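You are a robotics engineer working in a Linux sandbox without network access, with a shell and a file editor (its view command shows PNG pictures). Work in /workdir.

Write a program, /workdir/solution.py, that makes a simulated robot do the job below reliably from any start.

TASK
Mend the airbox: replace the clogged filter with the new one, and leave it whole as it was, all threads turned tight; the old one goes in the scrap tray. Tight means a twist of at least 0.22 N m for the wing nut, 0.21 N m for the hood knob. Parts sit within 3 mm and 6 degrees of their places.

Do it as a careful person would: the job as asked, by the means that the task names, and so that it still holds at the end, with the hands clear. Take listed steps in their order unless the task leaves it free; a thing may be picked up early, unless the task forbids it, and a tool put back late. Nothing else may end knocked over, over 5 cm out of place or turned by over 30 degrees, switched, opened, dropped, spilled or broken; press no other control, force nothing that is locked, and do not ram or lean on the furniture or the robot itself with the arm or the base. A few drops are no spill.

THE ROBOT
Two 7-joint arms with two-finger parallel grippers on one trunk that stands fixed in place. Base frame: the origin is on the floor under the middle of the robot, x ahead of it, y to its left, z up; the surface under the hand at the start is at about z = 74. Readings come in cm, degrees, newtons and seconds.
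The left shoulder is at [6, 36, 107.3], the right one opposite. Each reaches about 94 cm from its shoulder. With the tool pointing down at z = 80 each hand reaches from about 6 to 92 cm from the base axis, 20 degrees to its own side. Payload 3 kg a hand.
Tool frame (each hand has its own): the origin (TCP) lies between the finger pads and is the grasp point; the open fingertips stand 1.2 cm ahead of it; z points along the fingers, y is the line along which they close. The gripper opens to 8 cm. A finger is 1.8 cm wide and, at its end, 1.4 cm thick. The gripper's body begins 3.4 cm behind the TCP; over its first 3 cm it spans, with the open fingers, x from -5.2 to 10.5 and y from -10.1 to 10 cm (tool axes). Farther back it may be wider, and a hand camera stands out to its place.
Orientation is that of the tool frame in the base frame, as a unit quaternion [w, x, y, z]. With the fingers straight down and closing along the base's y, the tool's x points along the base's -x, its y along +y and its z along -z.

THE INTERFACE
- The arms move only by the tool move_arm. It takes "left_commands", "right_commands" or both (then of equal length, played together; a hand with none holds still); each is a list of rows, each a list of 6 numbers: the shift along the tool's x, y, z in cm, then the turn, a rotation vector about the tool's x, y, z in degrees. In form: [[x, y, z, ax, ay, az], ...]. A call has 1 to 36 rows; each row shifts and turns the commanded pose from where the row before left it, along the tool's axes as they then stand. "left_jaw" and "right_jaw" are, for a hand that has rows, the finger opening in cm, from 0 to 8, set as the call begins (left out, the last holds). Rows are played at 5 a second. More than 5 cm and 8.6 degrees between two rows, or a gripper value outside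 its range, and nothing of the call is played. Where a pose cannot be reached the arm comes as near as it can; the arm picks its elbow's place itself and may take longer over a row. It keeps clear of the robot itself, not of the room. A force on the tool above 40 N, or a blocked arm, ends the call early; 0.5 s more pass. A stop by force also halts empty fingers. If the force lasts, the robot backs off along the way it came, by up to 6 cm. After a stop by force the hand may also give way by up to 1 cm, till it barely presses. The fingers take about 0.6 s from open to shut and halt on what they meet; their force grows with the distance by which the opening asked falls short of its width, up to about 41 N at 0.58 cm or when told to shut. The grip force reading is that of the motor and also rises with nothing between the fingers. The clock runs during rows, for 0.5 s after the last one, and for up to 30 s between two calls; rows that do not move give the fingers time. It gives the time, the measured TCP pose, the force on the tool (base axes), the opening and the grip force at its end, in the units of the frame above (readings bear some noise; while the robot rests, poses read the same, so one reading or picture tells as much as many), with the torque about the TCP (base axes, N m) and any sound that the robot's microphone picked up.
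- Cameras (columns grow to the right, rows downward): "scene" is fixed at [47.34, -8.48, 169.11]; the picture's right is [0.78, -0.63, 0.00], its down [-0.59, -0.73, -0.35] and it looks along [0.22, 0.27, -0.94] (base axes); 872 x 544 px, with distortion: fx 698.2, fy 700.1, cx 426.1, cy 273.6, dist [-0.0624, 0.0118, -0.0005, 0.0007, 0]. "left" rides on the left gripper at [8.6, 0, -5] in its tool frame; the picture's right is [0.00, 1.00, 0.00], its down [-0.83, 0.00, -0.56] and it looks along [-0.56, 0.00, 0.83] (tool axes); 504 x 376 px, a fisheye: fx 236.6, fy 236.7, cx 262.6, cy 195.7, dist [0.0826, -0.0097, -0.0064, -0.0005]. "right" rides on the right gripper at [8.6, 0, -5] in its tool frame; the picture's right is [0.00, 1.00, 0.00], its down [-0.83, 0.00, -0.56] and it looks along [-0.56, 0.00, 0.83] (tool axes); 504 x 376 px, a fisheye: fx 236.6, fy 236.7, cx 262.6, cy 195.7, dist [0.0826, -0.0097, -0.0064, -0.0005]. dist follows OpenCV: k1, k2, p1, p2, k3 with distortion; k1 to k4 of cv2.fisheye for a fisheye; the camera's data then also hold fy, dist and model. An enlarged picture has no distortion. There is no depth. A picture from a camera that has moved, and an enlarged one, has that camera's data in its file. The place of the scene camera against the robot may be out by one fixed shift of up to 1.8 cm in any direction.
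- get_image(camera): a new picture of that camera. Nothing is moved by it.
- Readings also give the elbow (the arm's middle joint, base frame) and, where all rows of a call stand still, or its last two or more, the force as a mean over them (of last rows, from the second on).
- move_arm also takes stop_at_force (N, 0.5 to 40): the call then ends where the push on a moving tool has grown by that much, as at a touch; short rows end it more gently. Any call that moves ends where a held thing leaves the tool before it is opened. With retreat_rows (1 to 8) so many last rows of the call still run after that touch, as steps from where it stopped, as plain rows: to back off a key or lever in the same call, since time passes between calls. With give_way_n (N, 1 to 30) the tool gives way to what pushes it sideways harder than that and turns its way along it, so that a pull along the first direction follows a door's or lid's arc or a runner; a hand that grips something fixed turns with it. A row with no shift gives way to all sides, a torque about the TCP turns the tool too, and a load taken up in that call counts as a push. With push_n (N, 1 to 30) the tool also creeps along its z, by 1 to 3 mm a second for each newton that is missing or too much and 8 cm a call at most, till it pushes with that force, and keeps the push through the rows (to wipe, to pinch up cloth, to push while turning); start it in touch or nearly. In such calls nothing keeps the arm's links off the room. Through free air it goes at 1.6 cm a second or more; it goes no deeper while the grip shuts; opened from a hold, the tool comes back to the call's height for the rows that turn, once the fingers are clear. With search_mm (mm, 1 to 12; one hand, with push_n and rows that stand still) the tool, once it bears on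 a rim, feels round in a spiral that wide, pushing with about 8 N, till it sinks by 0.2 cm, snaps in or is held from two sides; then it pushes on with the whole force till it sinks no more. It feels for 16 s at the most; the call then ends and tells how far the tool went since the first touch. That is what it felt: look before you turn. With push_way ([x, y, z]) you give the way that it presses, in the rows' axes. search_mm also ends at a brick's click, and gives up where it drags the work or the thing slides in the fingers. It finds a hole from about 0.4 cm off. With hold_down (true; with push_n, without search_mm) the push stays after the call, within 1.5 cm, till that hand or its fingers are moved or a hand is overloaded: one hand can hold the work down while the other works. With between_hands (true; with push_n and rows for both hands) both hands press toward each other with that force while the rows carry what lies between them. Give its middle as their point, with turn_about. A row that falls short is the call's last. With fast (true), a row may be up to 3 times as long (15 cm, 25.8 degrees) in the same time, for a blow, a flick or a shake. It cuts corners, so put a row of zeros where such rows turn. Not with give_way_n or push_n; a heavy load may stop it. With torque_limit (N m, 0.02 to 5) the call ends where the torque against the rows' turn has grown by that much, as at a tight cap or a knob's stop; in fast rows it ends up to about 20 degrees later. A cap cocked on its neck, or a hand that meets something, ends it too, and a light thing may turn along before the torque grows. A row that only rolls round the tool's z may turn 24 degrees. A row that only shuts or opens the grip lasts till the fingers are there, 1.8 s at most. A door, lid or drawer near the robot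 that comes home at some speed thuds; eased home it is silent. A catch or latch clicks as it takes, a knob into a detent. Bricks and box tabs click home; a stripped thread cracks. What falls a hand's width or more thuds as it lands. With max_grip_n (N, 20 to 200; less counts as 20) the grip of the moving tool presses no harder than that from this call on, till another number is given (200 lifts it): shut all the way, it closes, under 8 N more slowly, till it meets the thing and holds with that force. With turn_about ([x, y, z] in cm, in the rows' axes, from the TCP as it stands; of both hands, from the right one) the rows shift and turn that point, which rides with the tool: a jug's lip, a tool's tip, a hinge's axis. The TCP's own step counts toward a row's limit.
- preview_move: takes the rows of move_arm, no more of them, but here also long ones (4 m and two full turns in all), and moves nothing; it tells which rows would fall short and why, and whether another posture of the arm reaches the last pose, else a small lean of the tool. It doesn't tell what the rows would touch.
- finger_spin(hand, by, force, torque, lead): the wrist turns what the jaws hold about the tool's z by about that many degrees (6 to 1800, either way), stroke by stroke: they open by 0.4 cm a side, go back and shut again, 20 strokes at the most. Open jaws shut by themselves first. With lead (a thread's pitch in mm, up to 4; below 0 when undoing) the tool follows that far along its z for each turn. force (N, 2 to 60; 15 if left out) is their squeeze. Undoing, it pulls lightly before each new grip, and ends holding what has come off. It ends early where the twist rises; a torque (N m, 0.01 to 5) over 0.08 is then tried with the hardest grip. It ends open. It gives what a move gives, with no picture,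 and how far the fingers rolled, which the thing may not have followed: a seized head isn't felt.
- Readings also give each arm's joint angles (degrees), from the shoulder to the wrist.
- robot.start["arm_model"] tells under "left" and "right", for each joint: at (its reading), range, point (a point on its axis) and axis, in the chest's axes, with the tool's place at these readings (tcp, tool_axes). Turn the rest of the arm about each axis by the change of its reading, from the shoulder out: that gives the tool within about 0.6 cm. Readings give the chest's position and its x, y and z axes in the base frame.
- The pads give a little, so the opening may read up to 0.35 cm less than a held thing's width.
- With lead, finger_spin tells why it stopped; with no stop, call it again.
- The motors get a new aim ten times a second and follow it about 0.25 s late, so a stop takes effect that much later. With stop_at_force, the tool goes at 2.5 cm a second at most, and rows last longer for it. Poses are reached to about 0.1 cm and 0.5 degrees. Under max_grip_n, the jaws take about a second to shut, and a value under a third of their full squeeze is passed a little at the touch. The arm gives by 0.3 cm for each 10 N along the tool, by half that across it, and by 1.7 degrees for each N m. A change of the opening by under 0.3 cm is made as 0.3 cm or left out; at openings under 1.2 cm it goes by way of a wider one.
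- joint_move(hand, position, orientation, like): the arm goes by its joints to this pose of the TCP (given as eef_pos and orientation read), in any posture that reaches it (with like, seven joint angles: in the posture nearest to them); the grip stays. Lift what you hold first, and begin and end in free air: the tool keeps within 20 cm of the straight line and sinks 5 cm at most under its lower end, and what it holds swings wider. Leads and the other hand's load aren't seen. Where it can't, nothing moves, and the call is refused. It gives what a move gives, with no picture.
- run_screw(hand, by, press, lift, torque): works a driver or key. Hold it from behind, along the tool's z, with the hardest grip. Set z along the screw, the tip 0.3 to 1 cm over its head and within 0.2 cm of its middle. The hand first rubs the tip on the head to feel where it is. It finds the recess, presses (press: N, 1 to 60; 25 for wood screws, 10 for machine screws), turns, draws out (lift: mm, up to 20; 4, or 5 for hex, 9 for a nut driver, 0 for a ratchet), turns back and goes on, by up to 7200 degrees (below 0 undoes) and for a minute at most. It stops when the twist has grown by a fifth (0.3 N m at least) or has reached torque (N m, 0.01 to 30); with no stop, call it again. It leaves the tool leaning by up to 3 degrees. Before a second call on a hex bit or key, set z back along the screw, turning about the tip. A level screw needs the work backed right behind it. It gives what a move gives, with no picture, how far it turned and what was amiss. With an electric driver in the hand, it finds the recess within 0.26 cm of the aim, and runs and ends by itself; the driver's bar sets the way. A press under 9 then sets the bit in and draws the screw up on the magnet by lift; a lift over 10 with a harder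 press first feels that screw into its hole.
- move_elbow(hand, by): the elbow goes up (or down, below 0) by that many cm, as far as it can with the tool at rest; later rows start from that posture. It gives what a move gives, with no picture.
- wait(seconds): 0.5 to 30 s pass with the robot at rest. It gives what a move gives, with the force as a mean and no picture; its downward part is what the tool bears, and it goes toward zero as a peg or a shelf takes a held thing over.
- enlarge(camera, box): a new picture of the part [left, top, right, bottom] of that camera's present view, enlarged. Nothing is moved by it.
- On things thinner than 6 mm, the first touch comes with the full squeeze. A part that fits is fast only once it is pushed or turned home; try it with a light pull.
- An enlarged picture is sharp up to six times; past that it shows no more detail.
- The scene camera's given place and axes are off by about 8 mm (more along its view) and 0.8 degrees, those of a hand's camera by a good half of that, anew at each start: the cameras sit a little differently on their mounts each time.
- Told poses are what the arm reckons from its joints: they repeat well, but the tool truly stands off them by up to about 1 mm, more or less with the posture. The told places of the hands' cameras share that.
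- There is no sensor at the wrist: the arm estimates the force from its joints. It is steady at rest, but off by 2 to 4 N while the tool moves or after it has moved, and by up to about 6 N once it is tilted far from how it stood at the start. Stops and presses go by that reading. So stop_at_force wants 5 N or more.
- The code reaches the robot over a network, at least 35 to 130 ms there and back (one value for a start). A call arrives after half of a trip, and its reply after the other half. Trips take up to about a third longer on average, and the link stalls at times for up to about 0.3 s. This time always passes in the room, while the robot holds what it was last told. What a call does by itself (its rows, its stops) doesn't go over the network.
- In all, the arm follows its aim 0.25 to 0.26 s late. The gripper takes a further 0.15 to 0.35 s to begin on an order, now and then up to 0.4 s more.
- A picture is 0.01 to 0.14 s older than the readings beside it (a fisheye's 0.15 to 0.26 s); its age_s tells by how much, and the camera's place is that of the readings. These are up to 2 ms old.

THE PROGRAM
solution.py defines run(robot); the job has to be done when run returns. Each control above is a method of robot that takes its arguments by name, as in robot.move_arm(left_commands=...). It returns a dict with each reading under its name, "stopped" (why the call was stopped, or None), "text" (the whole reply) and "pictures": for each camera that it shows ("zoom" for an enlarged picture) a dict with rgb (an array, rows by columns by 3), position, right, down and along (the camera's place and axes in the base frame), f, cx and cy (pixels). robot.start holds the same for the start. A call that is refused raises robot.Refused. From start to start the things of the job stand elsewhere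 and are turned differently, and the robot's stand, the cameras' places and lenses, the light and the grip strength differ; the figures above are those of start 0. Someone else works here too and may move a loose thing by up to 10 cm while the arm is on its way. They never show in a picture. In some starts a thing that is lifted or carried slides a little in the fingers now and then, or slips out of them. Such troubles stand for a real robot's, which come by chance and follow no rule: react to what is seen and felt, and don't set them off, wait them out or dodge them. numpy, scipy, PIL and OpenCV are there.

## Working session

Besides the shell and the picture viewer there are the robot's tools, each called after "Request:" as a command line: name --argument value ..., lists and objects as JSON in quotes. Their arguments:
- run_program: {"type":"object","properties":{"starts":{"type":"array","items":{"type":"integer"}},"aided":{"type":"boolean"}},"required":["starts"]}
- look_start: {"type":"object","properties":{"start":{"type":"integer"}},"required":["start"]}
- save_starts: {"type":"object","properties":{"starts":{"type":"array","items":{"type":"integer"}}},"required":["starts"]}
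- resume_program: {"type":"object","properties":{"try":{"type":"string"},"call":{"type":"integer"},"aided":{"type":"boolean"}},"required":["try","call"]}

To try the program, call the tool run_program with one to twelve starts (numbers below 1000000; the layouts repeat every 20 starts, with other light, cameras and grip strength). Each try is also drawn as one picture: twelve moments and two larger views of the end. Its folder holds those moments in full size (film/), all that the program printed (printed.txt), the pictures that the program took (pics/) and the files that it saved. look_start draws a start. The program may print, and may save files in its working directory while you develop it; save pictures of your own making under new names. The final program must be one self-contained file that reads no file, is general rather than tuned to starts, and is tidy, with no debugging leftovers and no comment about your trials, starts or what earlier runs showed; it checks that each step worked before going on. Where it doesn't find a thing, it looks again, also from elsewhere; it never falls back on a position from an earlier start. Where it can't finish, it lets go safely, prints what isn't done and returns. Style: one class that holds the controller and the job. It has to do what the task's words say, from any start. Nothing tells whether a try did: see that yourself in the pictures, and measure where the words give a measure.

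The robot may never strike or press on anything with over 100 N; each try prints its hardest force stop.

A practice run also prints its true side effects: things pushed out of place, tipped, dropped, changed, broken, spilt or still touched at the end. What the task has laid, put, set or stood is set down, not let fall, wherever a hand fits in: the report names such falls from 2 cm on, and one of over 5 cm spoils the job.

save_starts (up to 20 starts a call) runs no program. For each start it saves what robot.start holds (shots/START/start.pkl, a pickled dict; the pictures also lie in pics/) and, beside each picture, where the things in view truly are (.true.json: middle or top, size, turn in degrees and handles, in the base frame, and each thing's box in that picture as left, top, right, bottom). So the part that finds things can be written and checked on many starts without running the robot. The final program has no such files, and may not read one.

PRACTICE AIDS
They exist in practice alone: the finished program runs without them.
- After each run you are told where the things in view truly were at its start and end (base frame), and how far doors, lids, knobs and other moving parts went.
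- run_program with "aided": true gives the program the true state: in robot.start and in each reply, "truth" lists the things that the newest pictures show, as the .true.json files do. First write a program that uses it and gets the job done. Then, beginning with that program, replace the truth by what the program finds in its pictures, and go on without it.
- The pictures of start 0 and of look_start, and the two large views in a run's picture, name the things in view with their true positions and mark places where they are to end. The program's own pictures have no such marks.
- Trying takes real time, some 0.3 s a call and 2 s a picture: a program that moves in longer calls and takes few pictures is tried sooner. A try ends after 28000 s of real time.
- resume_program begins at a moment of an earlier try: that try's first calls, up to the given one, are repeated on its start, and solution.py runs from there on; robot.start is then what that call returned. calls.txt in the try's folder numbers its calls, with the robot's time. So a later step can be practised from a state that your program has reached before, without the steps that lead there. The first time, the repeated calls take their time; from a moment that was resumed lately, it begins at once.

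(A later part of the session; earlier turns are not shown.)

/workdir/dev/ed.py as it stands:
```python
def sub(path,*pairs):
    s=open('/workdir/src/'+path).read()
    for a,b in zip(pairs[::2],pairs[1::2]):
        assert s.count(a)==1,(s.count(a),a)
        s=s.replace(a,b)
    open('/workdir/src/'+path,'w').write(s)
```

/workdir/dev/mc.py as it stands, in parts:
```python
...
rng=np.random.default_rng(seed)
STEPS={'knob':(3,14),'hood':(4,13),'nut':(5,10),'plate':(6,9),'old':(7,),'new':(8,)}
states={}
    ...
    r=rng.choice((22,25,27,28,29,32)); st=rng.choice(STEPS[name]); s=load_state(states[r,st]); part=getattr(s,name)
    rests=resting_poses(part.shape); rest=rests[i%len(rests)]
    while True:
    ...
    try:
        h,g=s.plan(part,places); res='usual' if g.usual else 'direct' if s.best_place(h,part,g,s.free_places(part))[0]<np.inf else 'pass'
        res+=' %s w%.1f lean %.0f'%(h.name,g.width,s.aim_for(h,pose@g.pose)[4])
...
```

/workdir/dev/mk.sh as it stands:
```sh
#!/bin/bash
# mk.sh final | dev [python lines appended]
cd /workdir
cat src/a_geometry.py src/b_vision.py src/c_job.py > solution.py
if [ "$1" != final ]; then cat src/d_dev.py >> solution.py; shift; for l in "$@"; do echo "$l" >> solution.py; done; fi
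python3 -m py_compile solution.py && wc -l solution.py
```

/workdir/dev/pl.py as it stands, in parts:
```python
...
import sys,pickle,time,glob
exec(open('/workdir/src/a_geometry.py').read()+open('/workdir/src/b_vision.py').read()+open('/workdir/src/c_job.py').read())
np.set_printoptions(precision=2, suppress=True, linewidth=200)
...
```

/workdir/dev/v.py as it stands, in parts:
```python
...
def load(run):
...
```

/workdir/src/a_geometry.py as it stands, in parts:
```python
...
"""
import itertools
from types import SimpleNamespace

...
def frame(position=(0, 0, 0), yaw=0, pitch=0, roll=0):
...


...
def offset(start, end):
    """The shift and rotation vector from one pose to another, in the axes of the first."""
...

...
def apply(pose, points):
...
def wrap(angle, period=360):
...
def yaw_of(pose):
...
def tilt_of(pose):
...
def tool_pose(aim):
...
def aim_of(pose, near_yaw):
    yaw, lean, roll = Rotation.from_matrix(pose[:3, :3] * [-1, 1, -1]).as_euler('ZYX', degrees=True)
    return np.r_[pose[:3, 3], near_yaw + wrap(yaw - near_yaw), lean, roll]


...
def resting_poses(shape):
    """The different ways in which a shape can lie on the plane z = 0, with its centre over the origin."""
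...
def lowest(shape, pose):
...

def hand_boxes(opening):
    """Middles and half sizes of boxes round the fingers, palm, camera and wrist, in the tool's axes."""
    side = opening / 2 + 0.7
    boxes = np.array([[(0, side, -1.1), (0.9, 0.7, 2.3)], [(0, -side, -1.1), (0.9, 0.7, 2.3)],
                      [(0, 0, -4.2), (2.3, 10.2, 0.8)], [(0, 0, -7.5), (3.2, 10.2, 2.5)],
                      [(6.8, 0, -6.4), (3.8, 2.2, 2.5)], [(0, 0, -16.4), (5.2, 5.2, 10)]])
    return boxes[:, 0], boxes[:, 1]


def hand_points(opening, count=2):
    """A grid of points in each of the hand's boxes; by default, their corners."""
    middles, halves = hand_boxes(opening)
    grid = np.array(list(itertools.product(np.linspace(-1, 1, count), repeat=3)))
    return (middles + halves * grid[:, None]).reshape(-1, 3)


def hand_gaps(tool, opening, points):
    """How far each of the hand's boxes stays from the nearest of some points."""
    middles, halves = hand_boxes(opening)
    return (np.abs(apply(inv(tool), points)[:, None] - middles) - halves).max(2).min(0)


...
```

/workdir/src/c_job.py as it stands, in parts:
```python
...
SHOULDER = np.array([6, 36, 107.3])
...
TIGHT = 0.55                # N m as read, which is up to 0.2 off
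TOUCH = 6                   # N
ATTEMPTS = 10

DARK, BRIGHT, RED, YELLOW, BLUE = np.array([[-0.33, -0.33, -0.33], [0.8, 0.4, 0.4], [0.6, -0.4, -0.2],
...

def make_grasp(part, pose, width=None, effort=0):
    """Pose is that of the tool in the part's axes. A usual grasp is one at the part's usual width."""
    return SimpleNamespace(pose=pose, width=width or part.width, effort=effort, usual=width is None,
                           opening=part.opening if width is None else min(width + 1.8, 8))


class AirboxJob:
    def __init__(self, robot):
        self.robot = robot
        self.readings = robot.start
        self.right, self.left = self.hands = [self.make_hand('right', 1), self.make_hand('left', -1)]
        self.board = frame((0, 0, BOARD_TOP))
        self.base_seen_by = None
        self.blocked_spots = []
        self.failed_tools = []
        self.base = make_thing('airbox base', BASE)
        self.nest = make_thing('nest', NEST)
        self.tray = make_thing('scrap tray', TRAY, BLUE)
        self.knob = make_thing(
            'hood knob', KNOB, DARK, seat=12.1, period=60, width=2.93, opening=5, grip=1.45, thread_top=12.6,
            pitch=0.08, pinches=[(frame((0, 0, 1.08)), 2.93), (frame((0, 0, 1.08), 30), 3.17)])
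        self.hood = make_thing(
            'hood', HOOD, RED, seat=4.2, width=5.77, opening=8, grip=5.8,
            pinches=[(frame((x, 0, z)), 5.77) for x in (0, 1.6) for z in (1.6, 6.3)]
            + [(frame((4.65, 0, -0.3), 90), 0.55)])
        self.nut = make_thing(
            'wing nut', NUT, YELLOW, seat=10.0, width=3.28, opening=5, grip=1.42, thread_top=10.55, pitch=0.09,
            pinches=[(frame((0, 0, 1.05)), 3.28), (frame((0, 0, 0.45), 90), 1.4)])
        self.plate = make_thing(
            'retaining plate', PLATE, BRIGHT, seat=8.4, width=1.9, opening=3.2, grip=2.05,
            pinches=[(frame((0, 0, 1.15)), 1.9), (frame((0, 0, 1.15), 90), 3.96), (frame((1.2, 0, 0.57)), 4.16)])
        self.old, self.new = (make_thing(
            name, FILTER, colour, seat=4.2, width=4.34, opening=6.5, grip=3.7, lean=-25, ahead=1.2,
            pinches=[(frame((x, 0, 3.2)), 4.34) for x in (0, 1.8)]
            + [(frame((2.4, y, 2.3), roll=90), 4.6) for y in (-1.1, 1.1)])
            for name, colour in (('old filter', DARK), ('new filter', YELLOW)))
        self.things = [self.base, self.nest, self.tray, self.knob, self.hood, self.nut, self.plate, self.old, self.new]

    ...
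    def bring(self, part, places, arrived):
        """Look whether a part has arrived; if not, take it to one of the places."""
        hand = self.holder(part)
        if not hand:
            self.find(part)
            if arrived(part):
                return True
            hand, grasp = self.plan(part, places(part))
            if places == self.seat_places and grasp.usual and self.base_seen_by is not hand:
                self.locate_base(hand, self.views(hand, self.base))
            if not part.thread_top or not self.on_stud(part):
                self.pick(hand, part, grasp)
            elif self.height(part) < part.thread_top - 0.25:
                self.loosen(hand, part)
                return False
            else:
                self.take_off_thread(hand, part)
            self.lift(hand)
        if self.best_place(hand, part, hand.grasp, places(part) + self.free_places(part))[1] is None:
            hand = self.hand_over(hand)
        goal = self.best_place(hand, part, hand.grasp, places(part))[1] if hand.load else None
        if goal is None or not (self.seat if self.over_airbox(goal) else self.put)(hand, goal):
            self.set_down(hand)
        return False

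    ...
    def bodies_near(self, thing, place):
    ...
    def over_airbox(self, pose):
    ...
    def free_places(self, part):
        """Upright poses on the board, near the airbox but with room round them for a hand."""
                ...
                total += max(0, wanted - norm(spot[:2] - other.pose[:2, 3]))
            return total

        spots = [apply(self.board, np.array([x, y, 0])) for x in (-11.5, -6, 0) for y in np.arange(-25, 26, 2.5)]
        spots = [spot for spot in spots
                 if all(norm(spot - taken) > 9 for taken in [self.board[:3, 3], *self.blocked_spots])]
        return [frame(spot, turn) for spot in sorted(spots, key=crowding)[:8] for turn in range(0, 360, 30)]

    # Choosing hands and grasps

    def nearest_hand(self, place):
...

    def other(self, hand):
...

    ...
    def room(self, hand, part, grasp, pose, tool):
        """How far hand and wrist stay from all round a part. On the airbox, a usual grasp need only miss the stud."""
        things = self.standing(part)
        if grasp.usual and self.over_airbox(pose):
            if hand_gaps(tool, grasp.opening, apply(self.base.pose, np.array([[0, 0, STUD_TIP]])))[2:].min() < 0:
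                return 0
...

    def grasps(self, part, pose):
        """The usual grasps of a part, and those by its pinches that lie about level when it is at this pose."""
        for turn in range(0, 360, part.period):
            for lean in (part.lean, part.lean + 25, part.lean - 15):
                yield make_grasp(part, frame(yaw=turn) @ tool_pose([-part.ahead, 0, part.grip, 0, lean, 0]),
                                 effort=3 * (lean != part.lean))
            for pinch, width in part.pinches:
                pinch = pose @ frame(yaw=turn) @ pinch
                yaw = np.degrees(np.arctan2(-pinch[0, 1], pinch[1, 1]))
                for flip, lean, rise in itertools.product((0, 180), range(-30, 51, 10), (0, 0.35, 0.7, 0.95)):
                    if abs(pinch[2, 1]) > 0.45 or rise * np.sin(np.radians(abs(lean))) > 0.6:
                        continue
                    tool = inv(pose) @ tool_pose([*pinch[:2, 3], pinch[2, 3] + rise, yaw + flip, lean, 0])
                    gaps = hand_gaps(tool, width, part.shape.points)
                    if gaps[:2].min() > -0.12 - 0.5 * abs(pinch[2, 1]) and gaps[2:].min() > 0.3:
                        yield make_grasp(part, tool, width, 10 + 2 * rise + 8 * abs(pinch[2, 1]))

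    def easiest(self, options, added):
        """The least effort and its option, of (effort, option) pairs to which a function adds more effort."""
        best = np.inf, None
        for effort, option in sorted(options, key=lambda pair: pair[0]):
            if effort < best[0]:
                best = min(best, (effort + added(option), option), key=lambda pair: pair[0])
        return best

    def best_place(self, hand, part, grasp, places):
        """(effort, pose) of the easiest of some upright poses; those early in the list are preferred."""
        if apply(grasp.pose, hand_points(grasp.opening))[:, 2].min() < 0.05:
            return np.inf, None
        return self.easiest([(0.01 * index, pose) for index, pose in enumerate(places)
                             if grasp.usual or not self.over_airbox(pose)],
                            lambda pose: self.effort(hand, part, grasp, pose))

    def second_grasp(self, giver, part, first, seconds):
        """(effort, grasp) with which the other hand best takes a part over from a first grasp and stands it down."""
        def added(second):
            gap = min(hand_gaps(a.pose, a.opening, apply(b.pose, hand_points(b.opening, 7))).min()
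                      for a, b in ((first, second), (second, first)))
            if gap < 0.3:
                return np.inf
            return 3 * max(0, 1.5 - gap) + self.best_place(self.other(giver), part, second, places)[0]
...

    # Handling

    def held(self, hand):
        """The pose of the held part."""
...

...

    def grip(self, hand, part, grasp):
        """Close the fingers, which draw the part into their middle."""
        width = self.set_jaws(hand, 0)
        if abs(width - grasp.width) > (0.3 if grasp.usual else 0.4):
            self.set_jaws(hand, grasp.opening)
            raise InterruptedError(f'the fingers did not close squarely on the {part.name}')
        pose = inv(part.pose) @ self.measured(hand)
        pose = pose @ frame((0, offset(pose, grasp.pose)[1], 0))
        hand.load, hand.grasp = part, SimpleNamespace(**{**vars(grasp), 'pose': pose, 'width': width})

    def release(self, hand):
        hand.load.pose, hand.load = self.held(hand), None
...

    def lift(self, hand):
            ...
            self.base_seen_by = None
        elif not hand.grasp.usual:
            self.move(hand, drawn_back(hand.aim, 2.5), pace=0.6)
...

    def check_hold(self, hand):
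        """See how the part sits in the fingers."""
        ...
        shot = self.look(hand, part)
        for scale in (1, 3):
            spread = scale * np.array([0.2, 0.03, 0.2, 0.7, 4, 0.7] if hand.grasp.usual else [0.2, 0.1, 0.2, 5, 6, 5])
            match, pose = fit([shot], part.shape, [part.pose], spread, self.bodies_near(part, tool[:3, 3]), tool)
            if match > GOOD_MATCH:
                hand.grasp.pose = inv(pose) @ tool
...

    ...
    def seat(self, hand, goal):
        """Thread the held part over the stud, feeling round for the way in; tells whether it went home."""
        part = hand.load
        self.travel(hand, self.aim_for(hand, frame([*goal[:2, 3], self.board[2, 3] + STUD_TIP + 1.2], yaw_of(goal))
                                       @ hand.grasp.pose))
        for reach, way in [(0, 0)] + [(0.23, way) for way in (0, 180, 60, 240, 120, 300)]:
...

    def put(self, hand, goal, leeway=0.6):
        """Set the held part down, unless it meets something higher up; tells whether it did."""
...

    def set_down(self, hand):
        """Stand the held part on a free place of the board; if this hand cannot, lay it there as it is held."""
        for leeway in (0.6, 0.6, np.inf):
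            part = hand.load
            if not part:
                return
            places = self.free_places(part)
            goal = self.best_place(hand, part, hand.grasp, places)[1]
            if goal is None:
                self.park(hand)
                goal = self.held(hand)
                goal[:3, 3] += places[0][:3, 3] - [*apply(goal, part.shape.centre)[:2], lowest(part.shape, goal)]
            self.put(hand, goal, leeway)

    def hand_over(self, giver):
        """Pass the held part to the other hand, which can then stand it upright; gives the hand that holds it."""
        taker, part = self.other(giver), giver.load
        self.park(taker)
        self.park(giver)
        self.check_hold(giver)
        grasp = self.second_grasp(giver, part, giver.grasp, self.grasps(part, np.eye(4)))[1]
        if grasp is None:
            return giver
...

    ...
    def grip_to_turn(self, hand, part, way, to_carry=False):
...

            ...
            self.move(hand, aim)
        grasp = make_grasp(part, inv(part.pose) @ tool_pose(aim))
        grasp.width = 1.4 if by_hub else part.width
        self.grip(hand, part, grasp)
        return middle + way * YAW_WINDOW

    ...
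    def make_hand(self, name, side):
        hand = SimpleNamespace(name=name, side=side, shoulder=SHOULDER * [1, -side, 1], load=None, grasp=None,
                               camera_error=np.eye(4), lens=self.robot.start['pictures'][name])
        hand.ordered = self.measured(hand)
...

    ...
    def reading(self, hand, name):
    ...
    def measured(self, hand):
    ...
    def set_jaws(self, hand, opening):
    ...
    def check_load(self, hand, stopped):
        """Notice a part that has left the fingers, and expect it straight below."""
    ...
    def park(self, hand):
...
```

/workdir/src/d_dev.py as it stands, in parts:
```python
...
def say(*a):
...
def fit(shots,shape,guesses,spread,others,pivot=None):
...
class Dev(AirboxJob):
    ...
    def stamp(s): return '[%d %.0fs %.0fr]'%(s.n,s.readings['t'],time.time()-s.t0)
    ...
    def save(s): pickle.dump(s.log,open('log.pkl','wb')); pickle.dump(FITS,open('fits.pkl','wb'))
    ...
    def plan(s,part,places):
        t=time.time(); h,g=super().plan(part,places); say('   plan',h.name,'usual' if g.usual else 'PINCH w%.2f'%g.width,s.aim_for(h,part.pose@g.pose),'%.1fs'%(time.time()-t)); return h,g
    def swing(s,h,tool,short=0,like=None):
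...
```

```bash
cd /workdir; cat > /tmp/p.py <<'EOF'
exec(open('/workdir/dev/ed.py').read())
sub('a_geometry.py',
"import itertools\n","import functools\nimport itertools\n",
"def hand_boxes(opening):","@functools.lru_cache(64)\ndef hand_boxes(opening):",
"def hand_points(opening, count=2):","@functools.lru_cache(64)\ndef hand_points(opening, count=2):",
"    return (np.abs(apply(inv(tool), points)[:, None] - middles) - halves).max(2).min(0)\n",
"    local = tool[:3, :3].T @ (points - tool[:3, 3]).T\n    return (np.abs(local - middles[..., None]) - halves[..., None]).max(1).min(1)\n")
s=open('/workdir/src/c_job.py').read()
def between(a,b): 
    i=s.index(a); j=s.index(b,i); return s[i:j]
sub('c_job.py',
between('def make_grasp(','class AirboxJob'),
'''def make_grasp(kind, pose, width, opening, effort=0):
    """Kind is 'usual', 'pinch' or 'rough' (the part may turn as the fingers close). Pose is in the part's axes."""
    return SimpleNamespace(**locals())


''',
'''            pinches=[(frame((x, 0, z)), 5.77) for x in (0, 1.6) for z in (1.6, 6.3)]
            + [(frame((4.65, 0, -0.3), 90), 0.55)])''',
'''            pinches=[(frame((x, 0, z)), 5.77) for x in (-1.6, 0, 1.6) for z in (1.6, 6.3)]
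            + [(frame((4.65, 0, -0.3), turn), 0.55) for turn in (-90, 90)])''',
'''(frame((0, 0, 1.15), 90), 3.96), (frame((1.2, 0, 0.57)), 4.16)])''',
'''(frame((0, 0, 1.15), 90), 3.96)]
            + [(frame((x, 0, 0.57)), 4.16) for x in (-1.4, 1.4)])''',
'''            pinches=[(frame((x, 0, 3.2)), 4.34) for x in (0, 1.8)]
            + [(frame((2.4, y, 2.3), roll=90), 4.6) for y in (-1.1, 1.1)])''',
'''            pinches=[(frame((x, 0, 3.2)), 4.34) for x in (-1.8, 0, 1.8)]
            + [(frame((2.4, y, 2.3), roll=roll), 4.6) for y in (-1.1, 1.1) for roll in (-90, 90)])''',
"and grasp.usual and self.base_seen_by","and grasp.kind == 'usual' and self.base_seen_by",
"        if grasp.usual and self.over_airbox(pose):","        if grasp.kind == 'usual' and self.over_airbox(pose):",
between("    def grasps(self","    # Handling"),
'''    def grasps(self, part, pose):
        """The usual grasps of a part, and those by its pinches when it is at this pose."""
        grasps = []
        for turn in range(0, 360, part.period):
            for lean in (part.lean, part.lean + 25, part.lean - 15):
                tool = frame(yaw=turn) @ tool_pose([-part.ahead, 0, part.grip, 0, lean, 0])
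                grasps.append(make_grasp('usual', tool, part.width, part.opening, 3 * (lean != part.lean)))
            for pinch, width in part.pinches:
                grasps += self.leaning_grasps('pinch', part, pose, pose @ frame(yaw=turn) @ pinch, width)
        return grasps

    def rough_grasps(self, part):
        """Grasps across the middle of a part, whichever way it lies."""
        for turn in range(0, 360, 15):
            pinch = frame(apply(part.pose, part.shape.centre), turn)
            width = round(2 * np.abs(apply(inv(pinch) @ part.pose, part.shape.hull)[:, 1]).max(), 1)
            if width < 6.5:
                yield from self.leaning_grasps('rough', part, part.pose, pinch, width)

    def leaning_grasps(self, kind, part, pose, pinch, width):
        """The grasps at a pinch that lies about level in which only the pads touch the part."""
        yaw, slope = np.degrees(np.arctan2(-pinch[0, 1], pinch[1, 1])), abs(pinch[2, 1])
        for lean, rise in itertools.product(range(-30, 51, 10), (0, 0.35, 0.7, 0.95)):
            if slope < 0.45 and rise * np.sin(np.radians(abs(lean))) < 0.62:
                tool = inv(pose) @ tool_pose([*pinch[:2, 3], pinch[2, 3] + rise, yaw, lean, 0])
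                gaps = hand_gaps(tool, width, part.shape.points)
                if gaps[:2].min() > -0.12 - 0.5 * slope and gaps[2:].min() > 0.3:
                    yield make_grasp(kind, tool, width, min(width + 1.8, 8), 10 + 2 * rise + 8 * slope)

    def easiest(self, options, added):
        """The least effort and its option, of (effort, option) pairs to which a function adds more effort."""
        best = np.inf, None
        for effort, option in sorted(options, key=lambda pair: pair[0]):
            if effort < best[0]:
                best = min(best, (effort + added(option), option), key=lambda pair: pair[0])
        return best

    def best_place(self, hand, part, grasp, places):
        """(effort, pose) of the easiest of some poses; those early in the list are preferred."""
        return self.easiest([(0.01 * index, pose) for index, pose in enumerate(places)
                             if grasp.kind == 'usual' or not self.over_airbox(pose)],
                            lambda pose: self.effort(hand, part, grasp, pose))

    def second_grasps(self, part):
        """The grasps in which a part can be stood upright."""
        return [grasp for grasp in self.grasps(part, np.eye(4))
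                if apply(grasp.pose, hand_points(grasp.opening))[:, 2].min() > 0.1]

    def best_second(self, first, seconds):
        """(effort, grasp) of the second grasp with which the other hand best takes a part over from the first."""
        def added(second):
            gap = min(hand_gaps(inv(b.pose) @ a.pose, a.opening, hand_points(b.opening, 6)).min()
                      for a, b in ((first, second), (second, first)))
            return np.inf if gap < 0.3 else 3 * max(0, 1.5 - gap) + 3 * (1 + second.pose[2, 2])

        facing = [(first.pose[:3, 2] @ second.pose[:3, 2], second) for second in seconds if first.kind != 'rough']
        return self.easiest([(second.effort + 8 * (1 + cos), second) for cos, second in facing if cos < -0.3], added)

    def plan(self, part, places):
        """The hand and grasp that take a part to one of the places.

        Failing that, they stand it on a free place, or pass it to the other hand, or lay it where there is more room.
        """
        def takes(grasps):
            return [(grasp.effort + self.effort(hand, part, grasp, part.pose), (hand, grasp))
                    for grasp in grasps for hand in self.hands]

        def to(goals):
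            return lambda option: self.best_place(option[0], part, option[1], goals)[0]

        firm, seconds = takes(self.grasps(part, part.pose)), self.second_grasps(part)
        option = (self.easiest(firm, to(places))[1] or self.easiest(firm, to(self.free_places(part)))[1]
                  or self.easiest(firm, lambda option: self.best_second(option[1], seconds)[0])[1]
                  or self.easiest(firm + takes(self.rough_grasps(part)), to(self.lying_places(part, part.pose)))[1])
        if not option:
            raise InterruptedError(f'no hand can take the {part.name} as it lies')
        return option

''',
"    # Choosing hands and grasps\n",
'''    def lying_places(self, part, pose):
        """Poses on the free places in which a part lies as it does at this pose."""
        lying = frame(-np.r_[apply(pose, part.shape.centre)[:2], lowest(part.shape, pose)]) @ pose
        return [place @ lying for place in self.free_places(part)]

    # Choosing hands and grasps
''',
between("    def grip(self","    def release("),
'''    def grip(self, hand, part, grasp):
        """Close the fingers, which draw the part into their middle."""
        width = self.set_jaws(hand, 0)
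        if width < EMPTY or abs(width - grasp.width) > {'usual': 0.3, 'pinch': 0.4, 'rough': np.inf}[grasp.kind]:
            self.set_jaws(hand, grasp.opening)
            raise InterruptedError(f'the fingers did not close squarely on the {part.name}')
        pose = inv(part.pose) @ self.measured(hand)
        pose = pose @ frame((0, offset(pose, grasp.pose)[1], 0))
        hand.load, hand.taken_at, hand.grasp = part, part.pose, make_grasp(grasp.kind, pose, width, grasp.opening)

''',
"elif not hand.grasp.usual:","elif hand.grasp.kind != 'usual':",
'''        for scale in (1, 3):
            spread = scale * np.array([0.2, 0.03, 0.2, 0.7, 4, 0.7] if hand.grasp.usual else [0.2, 0.1, 0.2, 5, 6, 5])
            match, pose = fit([shot], part.shape, [part.pose], spread, self.bodies_near(part, tool[:3, 3]), tool)
''','''        play = np.array([0.2, 0.03, 0.2, 0.7, 4, 0.7] if hand.grasp.kind == 'usual' else [0.2, 0.1, 0.2, 5, 6, 5])
        for spread in (play, 3 * play):
            match, pose = fit([shot], part.shape, [part.pose], spread, self.bodies_near(part, tool[:3, 3]), tool)
''',
between("    def set_down(self","    def hand_over("),
'''    def set_down(self, hand):
        """Stand the held part on a free place of the board or, if this hand cannot, lay it there as it was found."""
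        part = hand.load
        for leeway in (0.6, 0.6, np.inf):
            for places in (self.free_places(part), self.lying_places(part, hand.taken_at)) if hand.load else ():
                goal = self.best_place(hand, part, hand.grasp, places)[1]
                if goal is not None:
                    self.put(hand, goal, leeway)
                    break
        if hand.load:
            raise RuntimeError(f'there is no room to set down the {part.name}')

''',
'''        self.park(taker)
        self.park(giver)
        self.check_hold(giver)
        grasp = self.second_grasp(giver, part, giver.grasp, self.grasps(part, np.eye(4)))[1]
''','''        self.park(taker)
        self.park(giver)
        self.check_hold(giver)
        grasp = self.best_second(giver.grasp, self.second_grasps(part))[1]
''',
'''        grasp = make_grasp(part, inv(part.pose) @ tool_pose(aim))
        grasp.width = 1.4 if by_hub else part.width
        self.grip(hand, part, grasp)
''','''        self.grip(hand, part, make_grasp('usual', inv(part.pose) @ tool_pose(aim), 1.4 if by_hub else part.width,
                                         part.opening))
''',
'''        part = hand.load
        if part and ('left the tool' in str(stopped) or self.reading(hand, 'grip_width') < hand.grasp.width - 0.7):
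''','''        part, width = hand.load, self.reading(hand, 'grip_width')
        if part and ('left the tool' in str(stopped) or width < EMPTY
                     or hand.grasp.kind == 'usual' and width < hand.grasp.width - 0.7):
''',
"TOUCH = 6                   # N\n","TOUCH = 6                   # N\nEMPTY = 0.15                # opening of fingers that have shut on nothing\n",
'''        hand = SimpleNamespace(name=name, side=side, shoulder=SHOULDER * [1, -side, 1], load=None, grasp=None,
                               camera_error''','''        hand = SimpleNamespace(name=name, side=side, shoulder=SHOULDER * [1, -side, 1], load=None, grasp=None,
                               taken_at=None, camera_error''')
sub('d_dev.py',"'usual' if g.usual else 'PINCH w%.2f'%g.width","g.kind,'w%.2f'%g.width")
EOF
python3 /tmp/p.py; python3 - <<'EOF'
s=open('/workdir/dev/mc.py').read()
s=s.replace("'knob':(3,14),'hood':(4,13)","'knob':(3,13),'hood':(4,12)")
s=s.replace("""res='usual' if g.usual else 'direct' if s.best_place(h,part,g,s.free_places(part))[0]<np.inf else 'pass'""","""res='usual' if g.kind=='usual' else 'rough' if g.kind=='rough' else 'direct' if s.best_place(h,part,g,s.free_places(part))[0]<np.inf else 'pass' if s.best_second(g,s.second_grasps(part))[1] else 'relay'""")
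s=s.replace("rests=resting_poses(part.shape); ","rests=[p for p in resting_poses(part.shape) if not(name=='hood' and 120<tilt_of(p)<170)]; ")
open('/workdir/dev/mc.py','w').write(s)
EOF
export OMP_NUM_THREADS=1 OPENBLAS_NUM_THREADS=1; (timeout 560 python3 dev/mc.py 1 hood,new,plate 36 > /tmp/mc1.txt 2>&1 &  timeout 560 python3 dev/mc.py 2 nut,knob 40 > /tmp/mc2.txt 2>&1; wait); cat /tmp/mc1.txt /tmp/mc2.txt | awk '{k=$1" "$3" "$4; n[k]++; t[k]+=$NF} END{for(k in n) print k,n[k],t[k]/n[k]}' | sort; grep -h NONE /tmp/mc?.txt
```

```text
<string>:715: Gimbal lock 1 0
hood 0 direct 2 0.85
hood 0 usual 10 0.55
hood 180 pass 12 5.46667
hood 91 NONE 2 0.3
hood 91 pass 10 0.63
knob 0 NONE 2 3.85
knob 0 usual 8 1
knob 180 NONE 1 4.1
knob 180 pass 9 2.24444
knob 44 direct 8 3.1375
knob 44 rough 1 6.5
knob 44 usual 1 0.8
knob 90 pass 5 0.98
knob 90 relay 2 4.35
knob 90 rough 3 4.76667
new 0 rough 2 1.35
new 0 usual 10 0.47
new 180 NONE 1 0.8
new 180 pass 10 1.18
new 180 rough 1 0.9
new 90 NONE 1 1.5
new 90 pass 10 1.66
new 90 relay 1 1.7
nut 0 NONE 1 1
nut 0 direct 3 0.8
nut 0 rough 2 1.45
nut 0 usual 4 0.3
nut 132 NONE 1 1
nut 132 pass 1 0.1
nut 132 rough 8 1.3125
nut 180 NONE 2 2.3
nut 180 pass 4 0.35
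nut 180 rough 4 2.675
nut 90 pass 2 0.35
nut 90 rough 8 2.475
plate 0 direct 6 0.7
plate 0 usual 6 0.383333
plate 180 NONE 2 1.25
plate 180 pass 10 0.75
plate 90 rough 12 2.84167
hood tilt 91 NONE takeable=0 | r 32 st 12 board [70.  5.] at 2 -16 yaw -60 0.3s
hood tilt 91 NONE takeable=0 | r 22 st 4 board [70. -5.] at 2 -14 yaw 27 0.3s
new tilt 90 NONE takeable=0 | r 27 st 8 board [50. -5.] at 7 -8 yaw -89 1.5s
new tilt 180 NONE takeable=0 | r 22 st 8 board [70. -5.] at 7 8 yaw -80 0.8s
plate tilt 180 NONE takeable=0 | r 27 st 6 board [50. -5.] at 2 -8 yaw 15 1.5s
plate tilt 180 NONE takeable=0 | r 29 st 6 board [50. -5.] at 7 -7 yaw -89 1.0s
nut tilt 180 NONE takeable=0 | r 28 st 10 board [ 70. -10.] at -5 24 yaw 90 2.6s
nut tilt 132 NONE takeable=0 | r 22 st 5 board [70. -5.] at -10 24 yaw 102 1.0s
nut tilt 180 NONE takeable=0 | r 22 st 5 board [70. -5.] at -6 17 yaw 117 2.0s
nut tilt 0 NONE takeable=0 | r 29 st 10 board [50. -5.] at -5 23 yaw -95 1.0s
knob tilt 0 NONE takeable=0 | r 27 st 3 board [50. -5.] at 3 6 yaw 101 4.7s
knob tilt 180 NONE takeable=0 | r 32 st 13 board [70.  5.] at 6 -8 yaw 52 4.1s
knob tilt 0 NONE takeable=0 | r 22 st 3 board [70. -5.] at 6 7 yaw 57 3.0s
```

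```bash
cd /workdir; cat > /tmp/p.py <<'EOF'
exec(open('/workdir/dev/ed.py').read())
sub('a_geometry.py',
'''    yaw, lean, roll = Rotation.from_matrix(pose[:3, :3] * [-1, 1, -1]).as_euler('ZYX', degrees=True)
    return np.r_[pose[:3, 3], near_yaw + wrap(yaw - near_yaw), lean, roll]
''','''    x, y, z = pose[2, :3]
    return np.r_[pose[:3, 3], near_yaw + wrap(yaw_of(pose) + 180 - near_yaw),
                 np.degrees([np.arctan2(x, np.hypot(y, z)), np.arctan2(y, -z)])]
''')
EOF
python3 /tmp/p.py; python3 - <<'EOF'
exec(open('/workdir/src/a_geometry.py').read())
for a in ([1,2,3,40,30,-20],[1,2,3,200,-80,120],[0,0,0,-100,89.9,10]): print(aim_of(tool_pose(np.array(a,float)),a[3]+50))
EOF
cat > dev/h1.py <<'EOF'
# practice: let parts go on purpose
P_DROP=0.6
class Drop(Dev):
    def persist(s,words,step,*a):
        if not hasattr(s,'rng'): s.rng=np.random.default_rng(int(s.robot.start['pictures']['scene']['rgb'].sum())+SALT)
        s.drop=None
        if s.stepno>=s.skip and s.rng.random()<P_DROP: s.drop=(s.rng.choice(['lift','travel','travel']),s.rng.uniform(0.1,1))
        super().persist(words,step,*a)
    def move(s,h,aim,**kw):
        who=sys._getframe(1).f_code.co_name
        if h.load and s.drop and who==s.drop[0] and norm((aim-h.aim)[:3])>2:
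            f=s.drop[1]; s.drop=None
            super().move(h,h.aim+f*(aim-h.aim),**kw)
            say(s.stamp(),'  DROP',h.load.name,who,'%.2f'%f,s.held(h)[:3,3]-s.board[:3,3])
            s.set_jaws(h,h.grasp.opening); s.check_load(h,'left the tool')
        return super().move(h,aim,**kw)
SALT=0
def run(robot):
    d=Drop(robot)
    try: d.run()
    except Exception: say(traceback.format_exc()); raise
    finally: say(d.stamp(),'END'); d.save()
EOF
dev/mk.sh dev "$(cat dev/h1.py)"
```

```text
[  1.   2.   3.  40.  30. -20.]
[  1.   2.   3. 200. -80. 120.]
[   0.     0.     0.  -100.    89.9   10. ]
1485 solution.py
```

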